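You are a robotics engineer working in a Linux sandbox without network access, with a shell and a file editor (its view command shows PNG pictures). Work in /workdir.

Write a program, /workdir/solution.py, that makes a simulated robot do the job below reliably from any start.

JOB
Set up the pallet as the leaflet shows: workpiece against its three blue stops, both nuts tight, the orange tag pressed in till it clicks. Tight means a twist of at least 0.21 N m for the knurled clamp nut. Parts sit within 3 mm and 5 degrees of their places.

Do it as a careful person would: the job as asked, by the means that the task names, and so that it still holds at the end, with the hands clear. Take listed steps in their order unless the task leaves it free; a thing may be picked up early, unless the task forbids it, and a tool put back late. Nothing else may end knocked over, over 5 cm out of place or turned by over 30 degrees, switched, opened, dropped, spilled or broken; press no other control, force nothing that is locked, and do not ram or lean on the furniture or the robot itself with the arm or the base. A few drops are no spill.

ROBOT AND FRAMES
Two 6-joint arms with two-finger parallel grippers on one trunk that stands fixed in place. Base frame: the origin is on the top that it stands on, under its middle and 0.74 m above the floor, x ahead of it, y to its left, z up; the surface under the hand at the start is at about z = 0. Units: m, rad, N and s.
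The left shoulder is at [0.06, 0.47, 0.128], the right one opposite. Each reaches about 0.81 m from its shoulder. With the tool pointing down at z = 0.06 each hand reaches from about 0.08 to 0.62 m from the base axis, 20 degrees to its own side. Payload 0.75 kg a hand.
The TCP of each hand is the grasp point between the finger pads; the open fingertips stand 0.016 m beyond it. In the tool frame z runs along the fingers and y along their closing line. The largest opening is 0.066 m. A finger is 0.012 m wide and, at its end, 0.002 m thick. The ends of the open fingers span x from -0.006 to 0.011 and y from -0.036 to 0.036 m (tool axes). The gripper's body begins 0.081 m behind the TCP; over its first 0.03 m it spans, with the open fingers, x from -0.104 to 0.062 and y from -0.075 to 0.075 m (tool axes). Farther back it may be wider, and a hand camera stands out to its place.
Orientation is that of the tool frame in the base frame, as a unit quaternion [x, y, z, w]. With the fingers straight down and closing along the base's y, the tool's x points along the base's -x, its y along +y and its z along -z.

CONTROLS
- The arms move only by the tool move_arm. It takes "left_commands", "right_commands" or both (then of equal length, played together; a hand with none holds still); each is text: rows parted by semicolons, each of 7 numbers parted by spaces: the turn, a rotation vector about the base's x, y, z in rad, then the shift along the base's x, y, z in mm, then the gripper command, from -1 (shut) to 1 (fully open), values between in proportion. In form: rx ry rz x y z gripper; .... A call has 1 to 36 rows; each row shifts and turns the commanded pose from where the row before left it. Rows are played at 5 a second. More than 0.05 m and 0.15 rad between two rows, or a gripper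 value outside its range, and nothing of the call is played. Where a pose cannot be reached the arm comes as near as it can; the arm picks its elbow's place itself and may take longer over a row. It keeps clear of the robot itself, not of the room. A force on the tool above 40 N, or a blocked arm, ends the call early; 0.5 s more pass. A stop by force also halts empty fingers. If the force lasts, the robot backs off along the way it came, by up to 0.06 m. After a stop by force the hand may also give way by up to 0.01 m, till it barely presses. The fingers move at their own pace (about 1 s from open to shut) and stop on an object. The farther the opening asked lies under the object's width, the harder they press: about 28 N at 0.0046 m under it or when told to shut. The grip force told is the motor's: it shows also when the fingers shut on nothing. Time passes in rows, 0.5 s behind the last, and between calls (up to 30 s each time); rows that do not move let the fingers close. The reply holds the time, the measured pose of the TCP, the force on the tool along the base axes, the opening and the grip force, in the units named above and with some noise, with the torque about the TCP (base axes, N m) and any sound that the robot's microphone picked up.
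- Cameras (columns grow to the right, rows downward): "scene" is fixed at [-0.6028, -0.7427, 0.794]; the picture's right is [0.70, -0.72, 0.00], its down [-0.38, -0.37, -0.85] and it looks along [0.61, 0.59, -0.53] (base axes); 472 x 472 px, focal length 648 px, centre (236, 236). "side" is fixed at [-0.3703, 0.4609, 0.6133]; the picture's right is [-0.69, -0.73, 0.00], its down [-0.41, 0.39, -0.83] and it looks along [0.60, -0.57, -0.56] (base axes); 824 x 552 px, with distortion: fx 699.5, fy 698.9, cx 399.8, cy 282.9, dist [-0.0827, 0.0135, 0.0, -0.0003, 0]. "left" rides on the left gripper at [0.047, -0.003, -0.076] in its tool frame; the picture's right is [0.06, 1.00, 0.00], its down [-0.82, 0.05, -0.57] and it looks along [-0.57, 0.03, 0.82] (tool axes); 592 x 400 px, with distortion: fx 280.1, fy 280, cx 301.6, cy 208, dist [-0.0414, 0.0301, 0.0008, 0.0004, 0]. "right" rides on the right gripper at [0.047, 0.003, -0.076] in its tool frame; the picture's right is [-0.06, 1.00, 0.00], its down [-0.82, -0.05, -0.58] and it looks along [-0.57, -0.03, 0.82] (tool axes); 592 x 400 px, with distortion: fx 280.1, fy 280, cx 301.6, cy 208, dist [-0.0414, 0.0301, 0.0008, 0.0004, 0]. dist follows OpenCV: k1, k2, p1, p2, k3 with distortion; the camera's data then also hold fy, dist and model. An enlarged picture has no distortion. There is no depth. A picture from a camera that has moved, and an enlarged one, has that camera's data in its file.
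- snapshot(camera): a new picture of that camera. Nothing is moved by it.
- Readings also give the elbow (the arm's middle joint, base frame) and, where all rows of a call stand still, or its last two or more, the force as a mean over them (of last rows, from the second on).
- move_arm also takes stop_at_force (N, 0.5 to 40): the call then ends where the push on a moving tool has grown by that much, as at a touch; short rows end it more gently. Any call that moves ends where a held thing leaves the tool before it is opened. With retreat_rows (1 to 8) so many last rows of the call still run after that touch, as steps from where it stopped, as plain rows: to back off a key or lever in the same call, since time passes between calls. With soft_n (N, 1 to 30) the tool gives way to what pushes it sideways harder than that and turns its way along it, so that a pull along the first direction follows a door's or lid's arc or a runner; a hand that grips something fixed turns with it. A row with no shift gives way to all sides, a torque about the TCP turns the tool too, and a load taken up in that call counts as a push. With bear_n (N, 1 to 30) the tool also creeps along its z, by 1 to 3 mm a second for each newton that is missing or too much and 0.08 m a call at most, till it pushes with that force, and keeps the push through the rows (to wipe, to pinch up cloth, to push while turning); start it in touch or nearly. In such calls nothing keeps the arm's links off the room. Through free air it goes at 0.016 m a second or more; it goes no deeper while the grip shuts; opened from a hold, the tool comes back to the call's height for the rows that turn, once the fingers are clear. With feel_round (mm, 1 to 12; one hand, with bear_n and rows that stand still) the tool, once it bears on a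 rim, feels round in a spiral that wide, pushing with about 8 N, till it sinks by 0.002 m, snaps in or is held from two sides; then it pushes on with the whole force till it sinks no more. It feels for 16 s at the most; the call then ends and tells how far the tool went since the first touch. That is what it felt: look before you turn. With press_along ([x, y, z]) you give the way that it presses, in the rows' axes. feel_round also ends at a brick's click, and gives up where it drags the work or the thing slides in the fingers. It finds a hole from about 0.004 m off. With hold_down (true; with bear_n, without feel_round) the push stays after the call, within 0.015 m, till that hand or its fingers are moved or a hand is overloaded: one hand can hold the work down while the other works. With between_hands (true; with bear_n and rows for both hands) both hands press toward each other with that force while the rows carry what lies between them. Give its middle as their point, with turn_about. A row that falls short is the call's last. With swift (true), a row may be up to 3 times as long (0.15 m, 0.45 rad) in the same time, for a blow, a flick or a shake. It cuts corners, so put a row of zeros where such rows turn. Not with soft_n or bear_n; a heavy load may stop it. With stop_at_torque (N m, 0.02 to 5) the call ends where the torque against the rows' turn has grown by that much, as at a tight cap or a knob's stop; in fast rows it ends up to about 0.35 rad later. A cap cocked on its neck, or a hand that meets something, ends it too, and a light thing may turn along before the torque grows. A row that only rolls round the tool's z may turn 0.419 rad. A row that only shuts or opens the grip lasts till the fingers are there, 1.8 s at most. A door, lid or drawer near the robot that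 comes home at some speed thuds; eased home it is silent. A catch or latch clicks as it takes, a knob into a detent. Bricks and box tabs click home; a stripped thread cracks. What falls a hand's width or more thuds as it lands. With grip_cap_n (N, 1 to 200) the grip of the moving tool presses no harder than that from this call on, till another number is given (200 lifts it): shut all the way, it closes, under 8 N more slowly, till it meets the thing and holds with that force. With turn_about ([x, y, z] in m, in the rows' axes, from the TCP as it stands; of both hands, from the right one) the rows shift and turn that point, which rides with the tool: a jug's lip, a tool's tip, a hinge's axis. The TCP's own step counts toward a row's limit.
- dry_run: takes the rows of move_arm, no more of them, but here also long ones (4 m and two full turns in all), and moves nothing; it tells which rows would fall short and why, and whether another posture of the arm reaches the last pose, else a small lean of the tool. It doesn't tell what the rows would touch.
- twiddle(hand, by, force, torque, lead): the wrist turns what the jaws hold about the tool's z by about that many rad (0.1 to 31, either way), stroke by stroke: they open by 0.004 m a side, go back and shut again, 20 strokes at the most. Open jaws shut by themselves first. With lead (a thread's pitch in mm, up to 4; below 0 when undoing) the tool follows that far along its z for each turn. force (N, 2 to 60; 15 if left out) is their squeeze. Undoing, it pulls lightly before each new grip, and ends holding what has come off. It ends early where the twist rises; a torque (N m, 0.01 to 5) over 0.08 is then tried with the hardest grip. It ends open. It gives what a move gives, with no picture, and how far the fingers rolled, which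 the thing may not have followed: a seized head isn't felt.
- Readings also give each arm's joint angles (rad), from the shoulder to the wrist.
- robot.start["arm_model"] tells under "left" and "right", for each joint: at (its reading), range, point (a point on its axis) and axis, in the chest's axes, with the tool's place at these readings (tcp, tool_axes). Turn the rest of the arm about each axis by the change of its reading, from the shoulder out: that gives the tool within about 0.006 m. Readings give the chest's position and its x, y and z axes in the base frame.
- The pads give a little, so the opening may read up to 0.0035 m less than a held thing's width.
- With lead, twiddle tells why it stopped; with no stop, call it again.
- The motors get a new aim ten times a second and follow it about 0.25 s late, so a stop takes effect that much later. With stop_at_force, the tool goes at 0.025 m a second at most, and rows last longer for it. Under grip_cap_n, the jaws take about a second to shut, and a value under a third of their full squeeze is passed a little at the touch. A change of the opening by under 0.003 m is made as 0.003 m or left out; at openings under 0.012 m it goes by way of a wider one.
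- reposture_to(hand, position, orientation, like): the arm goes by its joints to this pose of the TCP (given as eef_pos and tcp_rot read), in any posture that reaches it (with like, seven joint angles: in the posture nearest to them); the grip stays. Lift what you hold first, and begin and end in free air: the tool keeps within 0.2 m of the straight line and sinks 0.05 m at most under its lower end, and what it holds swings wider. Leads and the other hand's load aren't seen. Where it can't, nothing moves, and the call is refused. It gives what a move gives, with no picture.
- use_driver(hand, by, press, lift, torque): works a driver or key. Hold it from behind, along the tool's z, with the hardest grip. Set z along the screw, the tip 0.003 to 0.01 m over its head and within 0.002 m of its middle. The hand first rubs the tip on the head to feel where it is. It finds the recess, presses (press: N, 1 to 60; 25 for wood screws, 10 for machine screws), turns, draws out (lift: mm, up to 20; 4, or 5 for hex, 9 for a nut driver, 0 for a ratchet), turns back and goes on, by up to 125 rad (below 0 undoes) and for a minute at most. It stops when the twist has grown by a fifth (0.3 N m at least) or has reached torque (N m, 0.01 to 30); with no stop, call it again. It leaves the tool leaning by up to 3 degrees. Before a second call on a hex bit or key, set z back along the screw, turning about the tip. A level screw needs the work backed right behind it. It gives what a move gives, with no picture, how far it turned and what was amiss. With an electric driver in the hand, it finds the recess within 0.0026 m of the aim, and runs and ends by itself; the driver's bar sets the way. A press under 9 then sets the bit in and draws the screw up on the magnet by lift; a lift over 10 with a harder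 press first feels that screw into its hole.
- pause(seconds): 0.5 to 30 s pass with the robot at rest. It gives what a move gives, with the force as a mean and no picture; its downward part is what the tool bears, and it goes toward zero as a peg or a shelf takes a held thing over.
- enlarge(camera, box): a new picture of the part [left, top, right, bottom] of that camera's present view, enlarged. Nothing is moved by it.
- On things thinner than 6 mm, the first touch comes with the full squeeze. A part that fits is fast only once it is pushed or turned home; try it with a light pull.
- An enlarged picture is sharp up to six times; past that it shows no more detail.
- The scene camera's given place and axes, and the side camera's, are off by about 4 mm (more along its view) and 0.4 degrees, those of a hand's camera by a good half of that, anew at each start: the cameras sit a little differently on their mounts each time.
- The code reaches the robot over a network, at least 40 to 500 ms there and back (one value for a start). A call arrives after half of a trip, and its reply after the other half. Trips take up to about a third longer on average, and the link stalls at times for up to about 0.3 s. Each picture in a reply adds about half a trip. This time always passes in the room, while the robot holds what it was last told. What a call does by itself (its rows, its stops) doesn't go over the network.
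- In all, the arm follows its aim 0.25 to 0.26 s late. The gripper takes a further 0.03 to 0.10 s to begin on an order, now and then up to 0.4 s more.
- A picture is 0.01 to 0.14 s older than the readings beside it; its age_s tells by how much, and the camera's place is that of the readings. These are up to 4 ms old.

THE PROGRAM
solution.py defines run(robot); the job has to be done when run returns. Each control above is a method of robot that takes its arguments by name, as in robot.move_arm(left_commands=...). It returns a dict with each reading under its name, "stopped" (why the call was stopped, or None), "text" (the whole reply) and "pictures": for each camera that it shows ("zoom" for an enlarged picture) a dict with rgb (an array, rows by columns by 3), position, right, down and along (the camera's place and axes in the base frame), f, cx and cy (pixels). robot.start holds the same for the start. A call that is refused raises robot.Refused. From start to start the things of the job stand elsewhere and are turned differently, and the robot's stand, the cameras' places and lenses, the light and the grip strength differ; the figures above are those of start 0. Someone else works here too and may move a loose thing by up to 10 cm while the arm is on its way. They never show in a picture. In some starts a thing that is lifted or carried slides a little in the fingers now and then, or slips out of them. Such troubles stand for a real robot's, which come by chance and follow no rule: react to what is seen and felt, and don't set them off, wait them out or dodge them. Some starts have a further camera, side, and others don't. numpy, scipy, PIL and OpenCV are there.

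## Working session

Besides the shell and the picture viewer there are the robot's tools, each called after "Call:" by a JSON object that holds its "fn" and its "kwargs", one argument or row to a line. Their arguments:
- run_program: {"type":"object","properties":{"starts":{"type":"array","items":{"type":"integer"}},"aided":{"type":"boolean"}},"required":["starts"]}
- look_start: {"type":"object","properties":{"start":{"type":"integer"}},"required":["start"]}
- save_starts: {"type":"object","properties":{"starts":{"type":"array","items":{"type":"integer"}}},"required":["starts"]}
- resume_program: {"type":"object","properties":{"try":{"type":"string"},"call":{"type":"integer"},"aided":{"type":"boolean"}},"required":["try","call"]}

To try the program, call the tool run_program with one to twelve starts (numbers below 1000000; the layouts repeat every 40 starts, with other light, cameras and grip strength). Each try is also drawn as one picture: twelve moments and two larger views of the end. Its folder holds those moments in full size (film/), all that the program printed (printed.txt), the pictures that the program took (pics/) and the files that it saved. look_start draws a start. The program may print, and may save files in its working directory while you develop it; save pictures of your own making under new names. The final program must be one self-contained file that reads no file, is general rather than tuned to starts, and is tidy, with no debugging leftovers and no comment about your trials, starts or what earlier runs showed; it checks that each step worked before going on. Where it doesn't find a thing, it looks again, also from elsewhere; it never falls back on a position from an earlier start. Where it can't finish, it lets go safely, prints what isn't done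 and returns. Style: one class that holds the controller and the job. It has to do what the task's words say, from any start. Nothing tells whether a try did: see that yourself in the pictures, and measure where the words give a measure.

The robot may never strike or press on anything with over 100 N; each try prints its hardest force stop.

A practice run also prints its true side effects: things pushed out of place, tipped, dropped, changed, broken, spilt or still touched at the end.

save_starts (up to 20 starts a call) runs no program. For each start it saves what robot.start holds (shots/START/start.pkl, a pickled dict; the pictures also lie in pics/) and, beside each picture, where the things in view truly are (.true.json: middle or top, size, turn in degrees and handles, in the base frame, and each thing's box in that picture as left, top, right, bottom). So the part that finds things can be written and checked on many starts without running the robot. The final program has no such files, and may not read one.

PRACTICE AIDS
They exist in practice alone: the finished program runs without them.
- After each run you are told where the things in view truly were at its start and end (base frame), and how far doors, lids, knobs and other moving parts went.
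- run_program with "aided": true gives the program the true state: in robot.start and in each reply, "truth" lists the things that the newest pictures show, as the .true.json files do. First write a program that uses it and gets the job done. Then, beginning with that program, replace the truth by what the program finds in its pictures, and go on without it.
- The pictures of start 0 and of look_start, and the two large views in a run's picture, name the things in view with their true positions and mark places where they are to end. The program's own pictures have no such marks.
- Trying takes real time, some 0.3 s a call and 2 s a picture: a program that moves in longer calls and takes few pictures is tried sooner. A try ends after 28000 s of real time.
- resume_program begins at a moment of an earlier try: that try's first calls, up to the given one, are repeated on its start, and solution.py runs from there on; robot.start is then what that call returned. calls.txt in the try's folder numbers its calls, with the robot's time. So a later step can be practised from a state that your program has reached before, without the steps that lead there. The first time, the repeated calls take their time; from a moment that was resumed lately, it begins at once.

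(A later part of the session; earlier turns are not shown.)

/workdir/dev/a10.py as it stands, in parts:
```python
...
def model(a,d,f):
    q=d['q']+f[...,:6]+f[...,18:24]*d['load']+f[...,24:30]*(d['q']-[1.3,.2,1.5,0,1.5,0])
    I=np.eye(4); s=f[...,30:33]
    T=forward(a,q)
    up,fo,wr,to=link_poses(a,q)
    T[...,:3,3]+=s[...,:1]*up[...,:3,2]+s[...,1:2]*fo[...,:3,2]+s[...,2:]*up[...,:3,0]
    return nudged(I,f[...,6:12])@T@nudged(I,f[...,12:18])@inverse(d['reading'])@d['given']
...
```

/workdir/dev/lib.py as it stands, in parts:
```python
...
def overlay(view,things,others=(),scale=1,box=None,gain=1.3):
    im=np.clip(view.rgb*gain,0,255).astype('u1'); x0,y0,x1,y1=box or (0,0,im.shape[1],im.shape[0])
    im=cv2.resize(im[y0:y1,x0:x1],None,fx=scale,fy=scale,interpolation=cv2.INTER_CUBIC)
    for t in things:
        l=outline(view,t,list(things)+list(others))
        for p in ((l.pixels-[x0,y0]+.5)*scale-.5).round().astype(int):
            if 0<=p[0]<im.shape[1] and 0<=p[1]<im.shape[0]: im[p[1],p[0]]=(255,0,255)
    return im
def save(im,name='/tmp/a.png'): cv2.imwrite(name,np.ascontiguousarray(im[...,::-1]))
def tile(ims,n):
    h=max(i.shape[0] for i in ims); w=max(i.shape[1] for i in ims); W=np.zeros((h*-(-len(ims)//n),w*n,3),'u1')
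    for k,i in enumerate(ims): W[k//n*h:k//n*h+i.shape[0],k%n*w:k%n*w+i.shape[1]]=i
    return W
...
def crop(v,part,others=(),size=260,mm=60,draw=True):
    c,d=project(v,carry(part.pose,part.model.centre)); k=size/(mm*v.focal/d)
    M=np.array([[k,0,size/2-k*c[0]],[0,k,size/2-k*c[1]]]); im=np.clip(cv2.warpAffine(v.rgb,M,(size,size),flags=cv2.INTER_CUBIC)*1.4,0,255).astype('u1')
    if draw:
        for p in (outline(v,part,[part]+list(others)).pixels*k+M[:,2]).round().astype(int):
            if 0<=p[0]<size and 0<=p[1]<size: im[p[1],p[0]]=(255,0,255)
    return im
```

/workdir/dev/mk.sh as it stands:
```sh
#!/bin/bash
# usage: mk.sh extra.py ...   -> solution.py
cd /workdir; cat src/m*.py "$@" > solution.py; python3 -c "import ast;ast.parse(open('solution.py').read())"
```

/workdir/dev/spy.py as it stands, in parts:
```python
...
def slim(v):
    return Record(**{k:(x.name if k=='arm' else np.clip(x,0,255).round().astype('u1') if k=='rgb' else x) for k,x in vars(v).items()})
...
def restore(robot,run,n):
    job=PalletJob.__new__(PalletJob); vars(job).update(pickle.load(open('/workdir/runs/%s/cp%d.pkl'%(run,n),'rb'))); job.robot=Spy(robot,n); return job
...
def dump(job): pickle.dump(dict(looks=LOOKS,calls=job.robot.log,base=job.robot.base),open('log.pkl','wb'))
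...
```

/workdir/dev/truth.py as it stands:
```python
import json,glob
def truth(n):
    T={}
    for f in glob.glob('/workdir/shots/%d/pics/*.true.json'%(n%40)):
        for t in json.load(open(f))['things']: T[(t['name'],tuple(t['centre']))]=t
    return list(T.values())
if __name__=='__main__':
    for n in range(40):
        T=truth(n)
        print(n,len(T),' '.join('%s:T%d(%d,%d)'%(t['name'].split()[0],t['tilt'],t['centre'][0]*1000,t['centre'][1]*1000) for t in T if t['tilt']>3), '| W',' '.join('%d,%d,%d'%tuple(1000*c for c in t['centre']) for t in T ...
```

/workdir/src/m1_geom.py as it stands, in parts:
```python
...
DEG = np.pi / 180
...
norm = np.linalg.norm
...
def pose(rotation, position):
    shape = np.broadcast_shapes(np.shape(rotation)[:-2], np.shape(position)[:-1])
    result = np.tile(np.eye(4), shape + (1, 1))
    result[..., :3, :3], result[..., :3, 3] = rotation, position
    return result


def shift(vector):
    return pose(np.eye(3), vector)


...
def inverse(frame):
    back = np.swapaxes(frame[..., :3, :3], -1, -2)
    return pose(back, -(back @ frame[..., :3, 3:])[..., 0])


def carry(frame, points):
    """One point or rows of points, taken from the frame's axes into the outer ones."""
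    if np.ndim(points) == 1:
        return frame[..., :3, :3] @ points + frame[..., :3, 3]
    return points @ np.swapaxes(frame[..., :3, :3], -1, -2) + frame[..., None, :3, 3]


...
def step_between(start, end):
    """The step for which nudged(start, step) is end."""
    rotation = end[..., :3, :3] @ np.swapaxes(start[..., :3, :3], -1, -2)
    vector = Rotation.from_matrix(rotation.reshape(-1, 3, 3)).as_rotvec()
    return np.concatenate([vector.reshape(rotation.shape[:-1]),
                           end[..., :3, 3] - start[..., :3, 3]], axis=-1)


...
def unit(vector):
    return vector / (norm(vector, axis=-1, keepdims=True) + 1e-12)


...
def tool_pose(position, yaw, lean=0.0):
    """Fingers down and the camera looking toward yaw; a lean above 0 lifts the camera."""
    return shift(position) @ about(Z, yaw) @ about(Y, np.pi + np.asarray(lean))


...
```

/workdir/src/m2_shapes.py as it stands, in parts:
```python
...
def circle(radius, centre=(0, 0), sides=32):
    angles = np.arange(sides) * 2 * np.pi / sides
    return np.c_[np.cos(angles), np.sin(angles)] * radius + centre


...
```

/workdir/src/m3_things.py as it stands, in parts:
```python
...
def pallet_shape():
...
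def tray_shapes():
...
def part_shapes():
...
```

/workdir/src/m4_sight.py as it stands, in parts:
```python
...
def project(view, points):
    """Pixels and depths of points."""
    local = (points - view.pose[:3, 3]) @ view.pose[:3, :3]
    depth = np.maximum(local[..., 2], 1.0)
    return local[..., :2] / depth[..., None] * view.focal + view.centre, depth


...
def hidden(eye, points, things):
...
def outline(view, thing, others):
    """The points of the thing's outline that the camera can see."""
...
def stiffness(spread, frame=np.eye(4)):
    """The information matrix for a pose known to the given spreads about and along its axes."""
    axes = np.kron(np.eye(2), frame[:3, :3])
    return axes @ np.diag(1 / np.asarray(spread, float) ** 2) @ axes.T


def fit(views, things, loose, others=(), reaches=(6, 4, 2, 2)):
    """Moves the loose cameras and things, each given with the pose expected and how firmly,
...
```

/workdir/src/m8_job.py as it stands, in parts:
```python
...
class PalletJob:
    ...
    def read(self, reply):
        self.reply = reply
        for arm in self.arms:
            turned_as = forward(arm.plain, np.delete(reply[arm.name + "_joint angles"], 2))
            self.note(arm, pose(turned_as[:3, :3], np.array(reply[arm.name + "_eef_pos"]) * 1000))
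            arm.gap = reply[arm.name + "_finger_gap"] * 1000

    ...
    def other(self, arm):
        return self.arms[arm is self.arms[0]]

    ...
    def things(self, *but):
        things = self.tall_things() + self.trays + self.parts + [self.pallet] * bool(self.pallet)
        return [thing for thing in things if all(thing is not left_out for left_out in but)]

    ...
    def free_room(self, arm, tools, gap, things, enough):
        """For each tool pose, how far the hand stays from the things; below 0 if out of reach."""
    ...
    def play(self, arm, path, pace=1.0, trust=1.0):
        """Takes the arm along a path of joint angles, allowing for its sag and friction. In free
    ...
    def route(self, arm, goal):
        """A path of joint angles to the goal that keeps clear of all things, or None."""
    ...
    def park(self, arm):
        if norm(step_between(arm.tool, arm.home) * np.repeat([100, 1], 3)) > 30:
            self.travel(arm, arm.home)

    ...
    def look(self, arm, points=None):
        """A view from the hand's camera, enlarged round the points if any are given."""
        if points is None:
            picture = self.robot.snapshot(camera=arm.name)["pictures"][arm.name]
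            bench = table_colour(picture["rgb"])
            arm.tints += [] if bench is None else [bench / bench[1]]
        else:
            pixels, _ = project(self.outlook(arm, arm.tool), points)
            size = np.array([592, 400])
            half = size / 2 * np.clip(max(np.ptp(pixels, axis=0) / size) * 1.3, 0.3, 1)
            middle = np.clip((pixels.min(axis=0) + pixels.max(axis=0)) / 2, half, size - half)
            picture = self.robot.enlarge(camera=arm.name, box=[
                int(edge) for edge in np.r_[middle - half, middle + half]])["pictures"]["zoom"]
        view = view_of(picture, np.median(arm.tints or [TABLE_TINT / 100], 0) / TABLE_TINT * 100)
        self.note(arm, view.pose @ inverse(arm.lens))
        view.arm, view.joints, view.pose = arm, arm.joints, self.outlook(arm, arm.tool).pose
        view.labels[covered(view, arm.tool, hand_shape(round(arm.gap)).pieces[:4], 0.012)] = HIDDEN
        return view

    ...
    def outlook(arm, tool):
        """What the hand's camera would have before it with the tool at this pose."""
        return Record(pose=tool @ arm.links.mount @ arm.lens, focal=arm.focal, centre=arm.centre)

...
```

Call:
{"fn": "run_program", "kwargs": {
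  "starts": [0,10]
}}

```text
start 0: the program crashed; ended at 142 s after 86 calls; force stops 0; side effects: rest pad is still touched; picture: runs/015_start0/film.png
truly, at the start (base frame, m): grid pallet middle [0.188, -0.051, 0.047], turned 0.0 degrees; rest pad middle [0.28, 0.134, 0.013], turned 37.0 degrees; rest pad middle [0.072, 0.181, 0.013], turned 180.0 degrees; rest pad middle [0.106, 0.129, 0.022], turned -90.0 degrees; stop pin middle [0.28, 0.241, 0.022], turned 133.0 degrees; stop pin middle [0.197, 0.098, 0.022], turned 7.0 degrees; stop pin middle [0.073, 0.129, 0.022], turned -91.0 degrees; heel post middle [0.244, 0.221, 0.038], turned -90.0 degrees; heel post middle [0.244, 0.175, 0.038], turned -90.0 degrees; datum ball middle [0.152, 0.221, 0.031], turned -90.0 degrees; datum ball middle [0.152, 0.175, 0.031], turned -90.0 degrees; aluminium workpiece middle [0.228, -0.285, 0.025], turned -126.0 degrees; strap clamp middle [0.135, -0.217, 0.019], turned -99.0 degrees; thick washer middle [0.072, -0.175, 0.023], turned -99.0 degrees; strap clamp middle [0.129, -0.257, 0.019], turned -99.0 degrees; thick washer middle [0.056, -0.277, 0.023], turned -99.0 degrees
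truly, at the end (base frame, m): grid pallet middle [0.188, -0.051, 0.047], turned 0.0 degrees; rest pad middle [0.158, -0.051, 0.045], turned 120.0 degrees; rest pad middle [0.072, 0.181, 0.013], turned 180.0 degrees; rest pad middle [0.186, -0.007, 0.035], turned -171.0 degrees; stop pin middle [0.28, 0.241, 0.022], turned 133.0 degrees; stop pin middle [0.197, 0.098, 0.022], turned 7.0 degrees; stop pin middle [0.073, 0.129, 0.022], turned -91.0 degrees; heel post middle [0.244, 0.221, 0.038], turned -90.0 degrees; heel post middle [0.244, 0.175, 0.038], turned -90.0 degrees; datum ball middle [0.152, 0.221, 0.031], turned -90.0 degrees; datum ball middle [0.152, 0.175, 0.031], turned -90.0 degrees; aluminium workpiece middle [0.228, -0.285, 0.025], turned -126.0 degrees; strap clamp middle [0.135, -0.217, 0.019], turned -99.0 degrees; thick washer middle [0.072, -0.175, 0.023], turned -99.0 degrees; strap clamp middle [0.129, -0.257, 0.019], turned -99.0 degrees; thick washer middle [0.056, -0.277, 0.023], turned -99.0 degrees
CP 50 survey t=-1
['datum ball', 'datum ball', 'heel post', 'heel post', 'nut', 'nut', 'rest pad', 'rest pad', 'rest pad', 'stop pin', 'stop pin', 'stop pin', 'strap', 'strap', 'tag', 'washer', 'washer', 'workpiece']
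rest pad left gap 18.4 hold err [ 0.33  1.18  0.44  1.34 -0.62  0.73] sup 0.87
 off [ 0.9 -1.9 39.3] tilt 6.2
 off [ 0.9  1.3 22.2] tilt 0.9
 off [ 2.   0.2 18.4] tilt 0.3
 off [ 0.5 -0.3 14.9]
CP 68 above t=-1
 in [-0.1 -1.8 10.4] [0.0, 3.6, 13.1]
 seated [-0.9 -3.2  7.3] 0.03
CP 73 done t=-1
rest pad left gap 18.4 hold err [ 3.06  4.45 -0.11 -0.74 -0.84  2.15] sup 0.74
 off [ 1.2 -0.3 41.7] tilt 3.9
Traceback (most recent call last):
  File "solution.py", line 1326, in run
    goal=job.bring(arm,place,(45,26,18,14)); checkpoint(job,'above')
  File "solution.py", line 1274, in bring
    goal = self.pallet_as_seen(arm) @ place @ inverse(arm.hold)
           ~~~~~~~~~~~~~~~~~~~^^^^^
  File "solution.py", line 1262, in pallet_as_seen
    raise RuntimeError("the pallet is not where it was")
RuntimeError: the pallet is not where it was

start 10: the program ran to its end; ended at 202 s after 142 calls; force stops 0; side effects: none; picture: runs/015_start10/film.png
truly, at the start (base frame, m): grid pallet middle [0.145, -0.04, 0.047], turned -90.0 degrees; rest pad middle [0.071, 0.241, 0.013], turned -107.0 degrees; rest pad middle [0.106, 0.175, 0.022], turned -90.0 degrees; rest pad middle [0.106, 0.129, 0.022], turned -90.0 degrees; stop pin middle [0.277, 0.244, 0.022], turned 45.0 degrees; stop pin middle [0.198, 0.175, 0.031], turned -90.0 degrees; stop pin middle [0.198, 0.129, 0.031], turned -90.0 degrees; heel post middle [0.244, 0.221, 0.038], turned -90.0 degrees; heel post middle [0.244, 0.175, 0.038], turned -90.0 degrees; datum ball middle [0.177, 0.253, 0.022], turned 138.0 degrees; datum ball middle [0.152, 0.175, 0.031], turned -90.0 degrees; aluminium workpiece middle [0.211, -0.298, 0.025], turned 101.0 degrees; strap clamp middle [0.108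, -0.255, 0.019], turned -87.0 degrees; thick washer middle [0.038, -0.227, 0.023], turned -87.0 degrees; strap clamp middle [0.11, -0.295, 0.019], turned -87.0 degrees; thick washer middle [0.043, -0.331, 0.023], turned -87.0 degrees
truly, at the end (base frame, m): grid pallet middle [0.145, -0.04, 0.047], turned -90.0 degrees; rest pad middle [0.145, -0.07, 0.026], turned -63.0 degrees; rest pad middle [0.145, -0.01, 0.026], turned -22.0 degrees; rest pad middle [0.171, -0.027, 0.035], turned -160.0 degrees; stop pin middle [0.205, -0.01, 0.035], turned -26.0 degrees; stop pin middle [0.198, 0.175, 0.031], turned -90.0 degrees; stop pin middle [0.198, 0.129, 0.031], turned -90.0 degrees; heel post middle [0.244, 0.221, 0.038], turned -90.0 degrees; heel post middle [0.244, 0.175, 0.038], turned -90.0 degrees; datum ball middle [0.177, 0.253, 0.022], turned 138.0 degrees; datum ball middle [0.152, 0.175, 0.031], turned -90.0 degrees; aluminium workpiece middle [0.211, -0.298, 0.025], turned 101.0 degrees; strap clamp middle [0.108, -0.255, 0.019], turned -87.0 degrees; thick washer middle [0.038, -0.227, 0.023], turned -87.0 degrees; strap clamp middle [0.11, -0.295, 0.019], turned -87.0 degrees; thick washer middle [0.043, -0.331, 0.023], turned -87.0 degrees
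CP 50 survey t=-1
['datum ball', 'datum ball', 'heel post', 'heel post', 'nut', 'nut', 'rest pad', 'rest pad', 'rest pad', 'stop pin', 'stop pin', 'stop pin', 'strap', 'strap', 'tag', 'washer', 'washer', 'workpiece']
rest pad left gap 18.700000000000003 hold err [ 0.3   7.17  0.08  0.53 -0.75  1.31] sup 0.76
 off [ 0.5  1.1 40.4] tilt 0.7
 off [ 1.1 -0.4 26.9] tilt 0.3
 off [-0.1 -0.9 18.3] tilt 0.5
 off [-0.2 -0.8 14.2]
CP 71 above t=-1
 in [ 0.1 -3.9 10.6] [-1.0, 3.0, 12.8]
 seated [5.1 2.4 9.8] 0.05
CP 76 done t=-1
rest pad left gap 18.700000000000003 hold err [-0.11  6.7   0.21 -0.42 -0.71  2.31] sup 0.74
 off [ 3.1  1.2 40.1] tilt 0.7
 off [-1.6  0.4 27.1] tilt 0.4
 off [-1.1 -0.2 18.3] tilt 0.1
 off [-0.9 -0.  14.5]
CP 93 above t=-1
 in [-1.   0.5  2.5] [-0.9, 3.4, 6.3]
 seated [ 0.3  0.1 -1.3] 0.72
CP 98 done t=-1
rest pad left gap 18.4 hold err [-0.45  4.    0.37 -0.69 -0.6   2.2 ] sup 0.71
 off [-0.2  1.7 40. ] tilt 0.4
 off [ 0.3 -0.  24.8] tilt 0.4
 off [-0.5 -0.2 18.4] tilt 0.3
 off [ 0.6 -1.  13.6]
CP 115 above t=-1
 in [-0.6 -0.   2.2] [1.4, -1.0, 2.6]
 seated [ 0.  -0.3  0.1] 0.70
CP 120 done t=-1
stop pin left gap 15.0 hold err [ 0.64 -2.06  0.08  0.17 -0.88 -1.35] sup 0.90
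 off [ 0.3  0.7 39. ] tilt 1.4
 off [-0.6 -1.4 27.1] tilt 0.3
 off [-2.1 -1.4 16.3] tilt 0.4
 off [-0.6 -1.5 11.4]
CP 137 above t=-1
 in [0.4 0.5 2. ] [-0.1, 0.4, -0.2]
 seated [0.4 0.2 0. ] 0.79
CP 142 done t=-1
```

```bash
cd /workdir; cat >> dev/lib.py <<'E'
MODELS=None
def models():
    global MODELS
    if MODELS is None: MODELS={**part_shapes(),'pallet':pallet_shape(),**{m.name:m for m in tray_shapes()}}
    return MODELS
def load_log(run):
    L=pickle.load(open('/workdir/runs/%s/log.pkl'%run,'rb'))
    for l in L['looks']: l[1].rgb=l[1].rgb.astype('f4')
    return L
def show_looks(run,calls,n=3,scale=1,nxt=True,only=None,out='/tmp/a.png'):
    """looks at these call numbers, with the things as believed at the next look (nxt) or at this one"""
    L=load_log(run)['looks']; ims=[]
    for k,l in enumerate(L):
        if l[0] in calls:
            T=[Record(model=models()[nm],pose=p) for nm,p in l[2] if nm in models() and (only is None or nm in only)]
            im=overlay(l[1],T if only!=[] else [],gain=1.4); im=cv2.resize(im,None,fx=scale,fy=scale,interpolation=cv2.INTER_AREA); cv2.putText(im,str(l[0]),(5,20),0,.6,(255,255,0),2); ims.append(im)
    save(tile(ims,n),out)
def show_calls(run,a,b):
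    L=load_log(run)
    for k,(n,kw,r) in enumerate(L['calls'],L['base']+1):
        if a<=k<=b and 'clock' in r:
            h='left' if 'left_commands' in kw or kw.get('hand')=='left' else 'right'
            rows=np.array([x.split() for x in kw.get(h+'_commands','0 0 0 0 0 0 0').split(';')],float)
            print(k,n,h[0],len(rows),'d',rows[:,3:6].sum(0).round(1),'pos',(np.array(r[h+'_eef_pos'])*1000).round(1),'F',r[h+'_ft_force'],'gap %.1f'%(r[h+'_finger_gap']*1000),r['stopped'] or '')
E
rm -f /tmp/a.png; python3 - <<'E'
exec(open('/workdir/dev/lib.py').read())
print([l[0] for l in load_log('015_start10')['looks']][24:45])
show_calls('015_start10',51,98)
show_looks('015_start10',[53,55,60,62,71,75],only=[],scale=.85)
E
```

```text
[53, 55, 62, 64, 65, 67, 69, 71, 75, 76, 78, 80, 84, 86, 87, 89, 91, 93, 97, 98, 100]
51 move_arm r 24 d [  99.6 -134.6  141.3] pos [ 395.7 -330.8  310.5] F [-0.2, 0.1, 0.2] gap 66.0 
52 move_arm l 14 d [-286.6 -212.  -234.9] pos [103.6 122.5  85.9] F [1.1, -0.2, -0.1] gap 27.9 
54 move_arm l 5 d [ -1.1  -1.7 -25.2] pos [102.5 121.4  59.9] F [0.4, -0.2, 0.4] gap 27.9 
56 move_arm l 4 d [ -0.   -0.8 -19.3] pos [101.8 119.5  41.8] F [0.2, -1.0, 0.6] gap 27.9 
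57 move_arm l 2 d [ 3.6  1.8 -0.9] pos [102.3 122.1  40.5] F [-0.5, 0.5, 0.7] gap 27.9 
58 move_arm l 2 d [ 0.4 -7.1  3.7] pos [102.3 119.1  40.4] F [-1.6, 1.3, 1.1] gap 27.9 
59 move_arm l 2 d [0.1 5.1 2.4] pos [102.7 120.3  40.6] F [0.1, -2.3, -0.1] gap 27.9 
60 move_arm l 1 d [0. 0. 0.] pos [102.8 121.   40.7] F [0.1, -2.8, 0.0] gap 18.7 
61 move_arm l 5 d [ 0.9 -2.6 38.9] pos [102.8 122.   75.1] F [-0.5, -0.2, -2.0] gap 18.7 
63 move_arm l 9 d [  69.3 -161.8    6.6] pos [171.4 -44.4  87.5] F [-0.6, -0.3, 0.8] gap 18.7 
66 move_arm l 4 d [ -4.7  -2.4 -14.2] pos [172.5 -45.5  73.2] F [1.0, -0.6, 0.2] gap 18.7 
68 move_arm l 4 d [ 4.5  0.9 -8.8] pos [171.6 -46.1  64.2] F [-0.3, 1.0, -0.2] gap 18.7 
70 move_arm l 2 d [ 0.8 -0.5  4.4] pos [171.7 -45.9  60.2] F [0.1, -1.5, -0.6] gap 18.7 
72 move_arm l 5 d [ -3.9   0.3 -23.4] pos [172.3 -49.4  57. ] F [-1.0, 3.0, 12.8] gap 18.7 
73 move_arm l 1 d [0. 0. 0.] pos [172.1 -50.1  57. ] F [0.0, 1.0, 0.3] gap 35.7 
74 move_arm l 5 d [-0.2 -1.9 59.3] pos [171.9 -43.5  87.9] F [0.7, -0.1, -0.7] gap 35.7 
77 move_arm l 10 d [-67.9 215.4 -20.1] pos [103.5 166.7  89. ] F [-0.4, -0.6, 1.8] gap 28.6 
79 move_arm l 5 d [ -0.8  -0.1 -28.3] pos [102.3 167.   60.7] F [-1.1, -1.6, 0.4] gap 28.6 
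81 move_arm l 4 d [  0.3  -0.2 -19.8] pos [101.7 166.7  41.6] F [-0.7, -0.6, 0.5] gap 28.6 
82 move_arm l 1 d [0. 0. 0.] pos [102.7 167.9  41.1] F [0.5, 0.2, 1.4] gap 18.7 
83 move_arm l 5 d [ 1.8 -3.5 43.3] pos [102.9 168.5  77. ] F [-0.3, 0.1, -1.8] gap 18.7 
85 move_arm l 16 d [  36.7 -178.6    7.9] pos [144.5 -14.7  87.6] F [0.5, -1.6, -0.5] gap 18.7 
88 move_arm l 4 d [ -3.8  -0.7 -14.4] pos [138.9 -15.1  74.4] F [0.2, -0.5, 0.7] gap 18.7 
90 move_arm l 4 d [ 5.1  0.2 -9.1] pos [139.4 -15.9  65.5] F [-0.2, 0.5, 0.0] gap 18.7 
92 move_arm l 2 d [ 1.   0.1 -4.1] pos [139.4 -15.8  62. ] F [0.4, 0.7, -0.2] gap 18.7 
94 move_arm l 5 d [  0.8  -0.1 -15.2] pos [139.4 -15.3  50.2] F [-0.9, 3.4, 6.3] gap 18.7 
95 move_arm l 1 d [0. 0. 0.] pos [141.5 -15.8  47.4] F [0.3, -0.6, 1.6] gap 34.7 
96 move_arm l 5 d [-6.4 -3.  47.6] pos [139.9 -14.1  79. ] F [1.0, -1.2, -0.8] gap 34.7 
```

View /tmp/a.png

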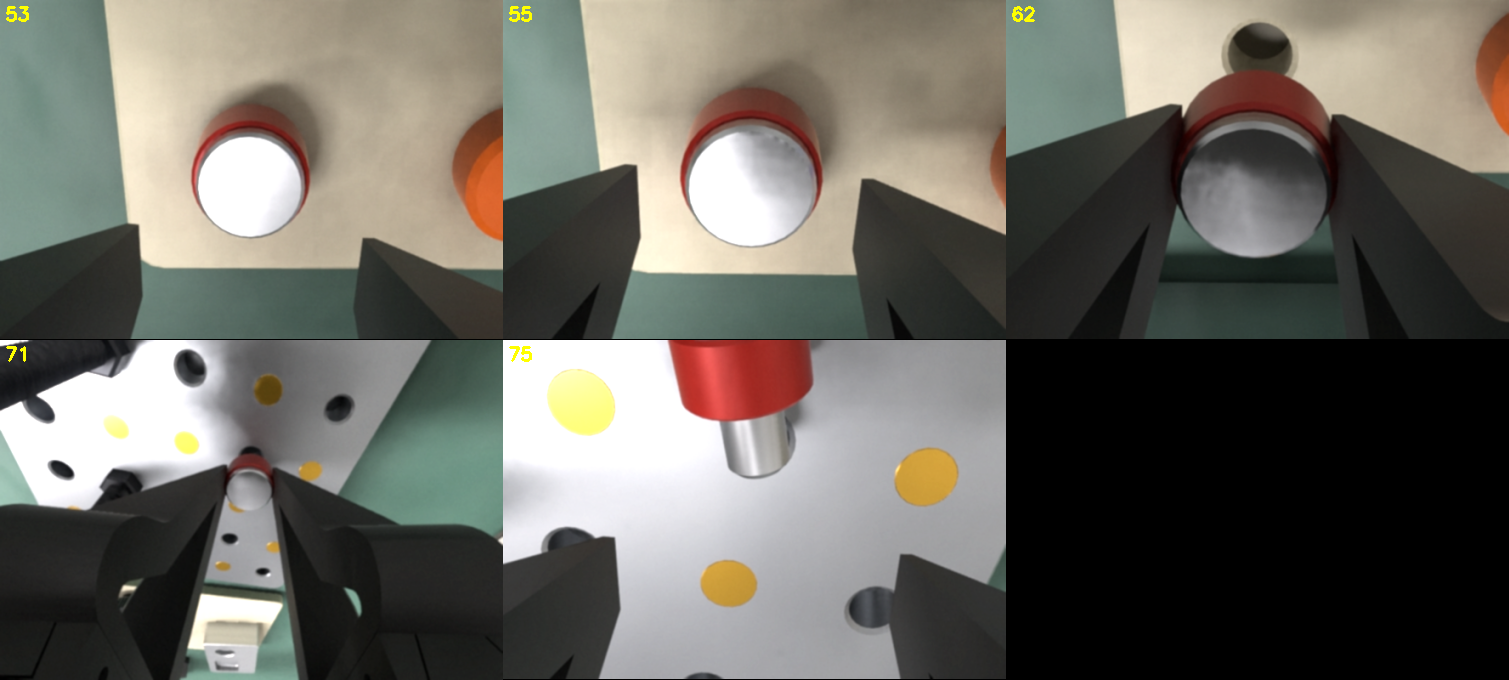

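```bash
cd /workdir; rm -f /tmp/a.png; python3 - <<'E'
exec(open('/workdir/dev/lib.py').read())
ims=[]
for run in ('015_start10','015_start0'):
  for n,v,T,tool,gap in load_log(run)['looks'][24:]:
    if v.focal<300: continue
    c=[(norm(project(v,carry(p,models()[nm].centre))[0]-[296,200]),nm,p) for nm,p in T if nm in('rest pad','stop pin')]
    _,nm,p=min(c,key=lambda c:c[0]); part=Record(model=models()[nm],pose=p)
    fit([v],[part],[(part,p,stiffness([.2,.2,1e-3,3,3,3],p))],[],(16,8,4,2,2))
    s=step_between(inverse(tool)@p,inverse(tool)@part.pose); a=tool[:3,:3].T@np.cross(Z,part.pose[:3,2])/DEG
    print(n,nm,'gap %.0f'%gap,'tilt',a.round(1),'d',s[3:].round(1),'sup %.2f'%part.support,'hold',carry(inverse(tool)@part.pose,7*Z).round(1))
    if run=='015_start10' and n in(53,55,62,64,97,122): ims.append(crop(v,part,size=420,mm=34 if nm=='rest pad' else 46))
save(tile(ims,3))
E
```

```text
53 rest pad gap 28 tilt [-0.7  5.4  0. ] d [-0.1  0.1  0.7] sup 0.68 hold [ 0.8 -1.4 58. ]
55 rest pad gap 28 tilt [-0.2  0.7 -0. ] d [-0.1  0.2  0. ] sup 0.88 hold [ 2.1 -0.6 30.9]
62 rest pad gap 19 tilt [ 0.4  6.9 -0. ] d [ 0.9 -0.8  1.3] sup 0.78 hold [ 1.6 -0.7 12.9]
64 rest pad gap 19 tilt [-0.1  0.7  0. ] d [ 0.  -0.   0.2] sup 0.77 hold [ 1.6 -0.7 13.1]
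75 rest pad gap 36 tilt [-10.5   1.9   1.7] d [-0.4  2.8  0.6] sup 0.05 hold [ 0.7 -0.4 45.3]
78 rest pad gap 29 tilt [-0.1  4.6  0. ] d [-0.6  0.1  0.6] sup 0.77 hold [ 2.7 -1.  60.8]
80 rest pad gap 29 tilt [-0.   5.9 -0. ] d [ 0.2 -0.2  1.1] sup 0.71 hold [ 1.7  0.3 33.1]
84 rest pad gap 19 tilt [-0.1  7.4 -0. ] d [ 0.7 -0.7  2.1] sup 0.76 hold [ 0.8 -0.7 13.9]
86 rest pad gap 19 tilt [-0.2  0.6  0. ] d [ 0. -0.  0.] sup 0.83 hold [ 0.8 -0.7 13.9]
97 rest pad gap 35 tilt [ 1.3  3.4 -0.2] d [-1.4 -0.   4.2] sup 0.53 hold [ 2.4 -1.3 46.8]
100 rest pad gap 35 tilt [-0.2 -3.4  0. ] d [-0.7 -0.3 -1.5] sup 0.88 hold [ 3.5  1.4 59.8]
102 rest pad gap 35 tilt [0.3 0.4 0.1] d [0.1 0.1 0.2] sup 0.83 hold [ 2.4 -0.5 31.4]
106 rest pad gap 18 tilt [0.2 4.  0. ] d [-0.6 -0.6  2.8] sup 0.67 hold [ 0.7 -0.6 14. ]
108 rest pad gap 18 tilt [-0.4 -0.1 -0. ] d [ 0.1 -0.  -0.4] sup 0.67 hold [ 0.9 -0.6 13.2]
119 rest pad gap 34 tilt [-0.   3.7  0. ] d [-0.7 -0.1  2. ] sup 0.70 hold [-2.2 -0.9 46.5]
122 stop pin gap 32 tilt [ 0.1 -0.5  0. ] d [ 0.   0.4 -2.1] sup 0.98 hold [ 4.1 -0.2 71.9]
124 stop pin gap 32 tilt [ 0.1 -0.7  0. ] d [ 0.3 -0.1 -0.3] sup 0.95 hold [ 2.5 -0.1 40.8]
128 stop pin gap 15 tilt [ 0.4 -2.2 -0. ] d [ 0.3 -0.8 -1.6] sup 0.90 hold [ 2.4 -0.8 20.6]
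130 stop pin gap 15 tilt [1.5 0.8 0. ] d [-1.1 -0.   3. ] sup 0.74 hold [ 1.2 -0.7 23.7]
141 stop pin gap 32 tilt [-0.1 -0.2 -0. ] d [0.  1.1 1.7] sup 0.78 hold [ 0.5 -0.9 57.3]
53 rest pad gap 29 tilt [0.5 4.6 0. ] d [ 0.9 -0.3  0.9] sup 0.75 hold [ 1.4 -1.7 57.4]
55 rest pad gap 29 tilt [0.8 5.8 0. ] d [ 0.4 -0.   0.7] sup 0.63 hold [ 1.   0.8 32. ]
59 rest pad gap 18 tilt [-0.1  1.   0. ] d [-0.  -0.6  0.2] sup 0.87 hold [ 3.2 -0.6 12.2]
61 rest pad gap 18 tilt [ 0.8  6.2 -0. ] d [-0.  -0.   1.3] sup 0.83 hold [ 2.4 -0.5 13.6]
72 rest pad gap 36 tilt [-0.6 11.6  0.4] d [ 1.  -0.6  2.2] sup 0.09 hold [ 3.4 -3.2 50.4]
75 rest pad gap 36 tilt [ 0.2  4.7 -0. ] d [-0.1 -0.4  0.3] sup 0.76 hold [ 2.8 -2.8 59.8]
77 rest pad gap 36 tilt [0.5 6.  0.1] d [-0.3 -0.2  2.3] sup 0.68 hold [ 1.5 -1.9 36.5]
81 rest pad gap 18 tilt [ 3.6  4.5 -0. ] d [-0.1 -0.9  1.4] sup 0.72 hold [ 0.7 -0.5 13.7]
83 rest pad gap 18 tilt [-2.   3.3  0.3] d [-0.1  0.1  0.9] sup 0.86 hold [ 0.3 -0.6 14.6]
```

View /tmp/a.png

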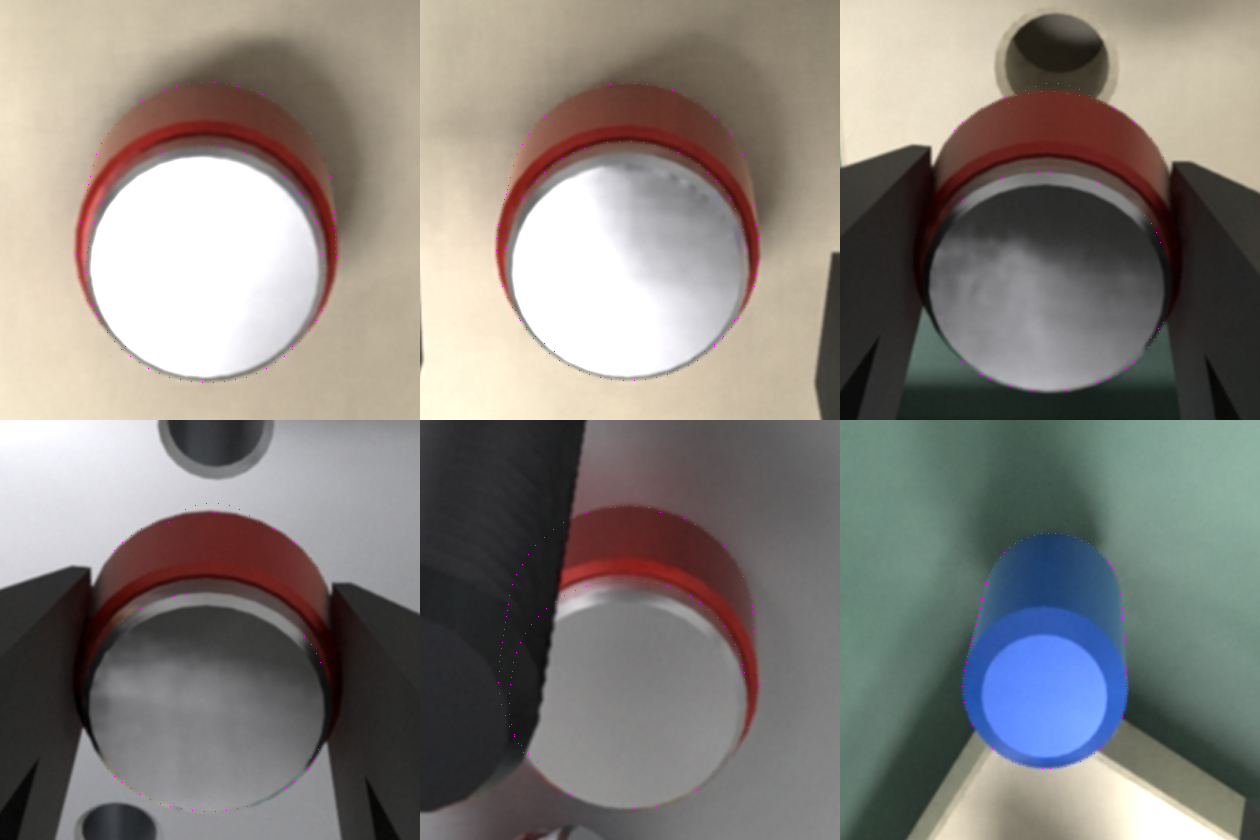

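```bash
cd /workdir; cat > dev/t2.py <<'E'
def run(robot):
    job=restore(robot,'015_start10',50); job.read(robot.pause(seconds=.5)); out=[]
    try:
        for name in ('rest pad','stop pin','datum ball','heel post','tag','nut','washer','strap','workpiece'):
            cands=sorted([p for p in job.parts if p.model.name==name],key=lambda p:-p.pose[2,3] if name in('nut','washer') else p.pose[2,3]); part=cands[0]
            arm=job.arms[int(part.pose[1,3]<0)]; job.park(job.other(arm)); c=carry(part.pose,part.model.centre)
            yaw,slant,far=job.dice.uniform((-np.pi,45*DEG,125),(np.pi,80*DEG,190),(3000,3)).T
            sight=np.c_[np.sin(slant)*np.cos(yaw),np.sin(slant)*np.sin(yaw),-np.cos(slant)]
            tools=tool_pose(c-sight*far[:,None],yaw,25*DEG-slant)@shift(-arm.lens[:3,3])
            ok=job.free_room(arm,tools,66,job.things(),20.)>14
            for k in sorted(np.nonzero(ok)[0],key=lambda k:-slant[k]+far[k]/600):
                if hidden(job.outlook(arm,tools[k]).pose[:3,3],carry(part.pose,part.model.points[part.model.points[:,2]>1]),job.things(part)).any(): continue
                path=job.route(arm,tools[k])
                if path is None: continue
                job.play(arm,path); v=job.look(arm,carry(part.pose,part.model.points)); out.append((name,slim(v),part.pose)); print(name,slant[k]/DEG,far[k]); break
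    finally: pickle.dump(out,open('prof.pkl','wb'))
E
sed -i 's/\* 1.3, 0.3, 1)/* 1.3, 0.2, 1)/' src/m8_job.py; dev/mk.sh dev/spy.py dev/t2.py
```

```text
(no output)
```

Call:
{"fn": "resume_program", "kwargs": {
  "try": "015_start10",
  "call": 50
}}

```text
start 10: the program ran to its end; ended at 160 s after 23 calls; force stops 0; side effects: none; picture: runs/016_start10/film.png
truly, at the start (base frame, m): grid pallet middle [0.145, -0.04, 0.047], turned -90.0 degrees; rest pad middle [0.071, 0.241, 0.013], turned -107.0 degrees; rest pad middle [0.106, 0.175, 0.022], turned -90.0 degrees; rest pad middle [0.106, 0.129, 0.022], turned -90.0 degrees; stop pin middle [0.277, 0.244, 0.022], turned 45.0 degrees; stop pin middle [0.198, 0.175, 0.031], turned -90.0 degrees; stop pin middle [0.198, 0.129, 0.031], turned -90.0 degrees; heel post middle [0.244, 0.221, 0.038], turned -90.0 degrees; heel post middle [0.244, 0.175, 0.038], turned -90.0 degrees; datum ball middle [0.177, 0.253, 0.022], turned 138.0 degrees; datum ball middle [0.152, 0.175, 0.031], turned -90.0 degrees; aluminium workpiece middle [0.211, -0.298, 0.025], turned 101.0 degrees; strap clamp middle [0.108, -0.255, 0.019], turned -87.0 degrees; thick washer middle [0.038, -0.227, 0.023], turned -87.0 degrees; strap clamp middle [0.11, -0.295, 0.019], turned -87.0 degrees; thick washer middle [0.043, -0.331, 0.023], turned -87.0 degrees
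truly, at the end (base frame, m): grid pallet middle [0.145, -0.04, 0.047], turned -90.0 degrees; rest pad middle [0.071, 0.241, 0.013], turned -107.0 degrees; rest pad middle [0.106, 0.175, 0.022], turned -90.0 degrees; rest pad middle [0.106, 0.129, 0.022], turned -90.0 degrees; stop pin middle [0.277, 0.244, 0.022], turned 45.0 degrees; stop pin middle [0.198, 0.175, 0.031], turned -90.0 degrees; stop pin middle [0.198, 0.129, 0.031], turned -90.0 degrees; heel post middle [0.244, 0.221, 0.038], turned -90.0 degrees; heel post middle [0.244, 0.175, 0.038], turned -90.0 degrees; datum ball middle [0.177, 0.253, 0.022], turned 138.0 degrees; datum ball middle [0.152, 0.175, 0.031], turned -90.0 degrees; aluminium workpiece middle [0.211, -0.298, 0.025], turned 101.0 degrees; strap clamp middle [0.108, -0.255, 0.019], turned -87.0 degrees; thick washer middle [0.038, -0.227, 0.023], turned -87.0 degrees; strap clamp middle [0.11, -0.295, 0.019], turned -87.0 degrees; thick washer middle [0.043, -0.331, 0.023], turned -87.0 degrees
rest pad 79.88820241288873 129.03834409184245
stop pin 55.89021985543013 185.18940390323627
datum ball 79.62654530317194 141.94571432343815
heel post 71.29519207959129 157.32368037711987
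tag 75.80920667479323 187.39831395854236
nut 79.48201211158097 185.25547281173448
washer 79.9722688869919 128.84232043725535
strap 73.67252977941986 189.3191369665924
workpiece 76.92565229021372 166.07961757874008
```

```bash
cd /workdir; cat > dev/prof.py <<'E'
exec(open('/workdir/dev/lib.py').read())
P=pickle.load(open('/workdir/runs/016_start10/prof.pkl','rb')); ims=[]
SPAN={'rest pad':(-14,17),'stop pin':(-14,35),'datum ball':(-14,35),'heel post':(-3,50),'tag':(-6,20),'nut':(-5,22),'washer':(-10,14)}
for name,v,p in P:
    if name not in sys.argv[1:] and name.split()[0] not in sys.argv[1:]: continue
    v.rgb=v.rgb.astype('f4'); m=models()[name]; part=Record(model=m,pose=p)
    fit([v],[part],[(part,p,stiffness([1e-3,1e-3,1e-3,1.5,1.5,1.5],p))],[],(24,12,6,3,2)); p=part.pose
    lo,hi=SPAN[name]; k=560/(hi-lo) if hi-lo>33 else 15; R=17 if name in('nut','washer') else 12.5
    e=v.pose[:3,3]-p[:3,3]; e[2]=0; r=unit(np.cross(Z,e))
    U,H=np.meshgrid(np.arange(-R,R,1/k),np.arange(hi,lo,-1/k))
    px=project(v,p[:3,3]+U[...,None]*r+H[...,None]*Z)[0].astype('f4')
    im=np.clip(255*(cv2.remap(v.rgb,px,None,cv2.INTER_CUBIC).clip(0)/200)**.7,0,255).astype('u1')
    def topix(q):
        d=q-v.pose[:3,3]; n=unit(e); t=((p[:3,3]-v.pose[:3,3])@n)/(d@n); w=v.pose[:3,3]+d*t[:,None]-p[:3,3]
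        return np.c_[(w@r+R)*k,(hi-w[:,2])*k]
    for q in topix(outline(v,part,[part]).points).round().astype(int): cv2.circle(im,tuple(map(int,q)),1,(255,0,255),-1)
    for z in range(lo,hi):
        y=int((hi-z)*k); cv2.line(im,(0,y),(12 if z%5==0 else 5,y),(255,255,0),1)
        if z%5==0: cv2.putText(im,str(z),(13,y+4),0,.4,(255,255,0),1)
    ims.append(im); print(name,part.support,p[:3,3])
save(tile(ims,4))
E
rm -f /tmp/a.png; python3 dev/prof.py rest stop datum heel tag nut washer
```

```text
rest pad 0.5345735144878446 [ 65.95 241.01  11.71]
stop pin 0.8017640142151305 [272.68 245.22  10.79]
datum ball 0.5747741654200819 [171.84 251.68  11.23]
heel post 0.6542102494535201 [240.22 220.12  19.67]
tag 0.43612254016638896 [146.11 128.85  19.81]
nut 0.45187589017765994 [  99.43 -330.6    13.54]
washer 0.2919129960834576 [  21.92 -220.36   22.53]
```

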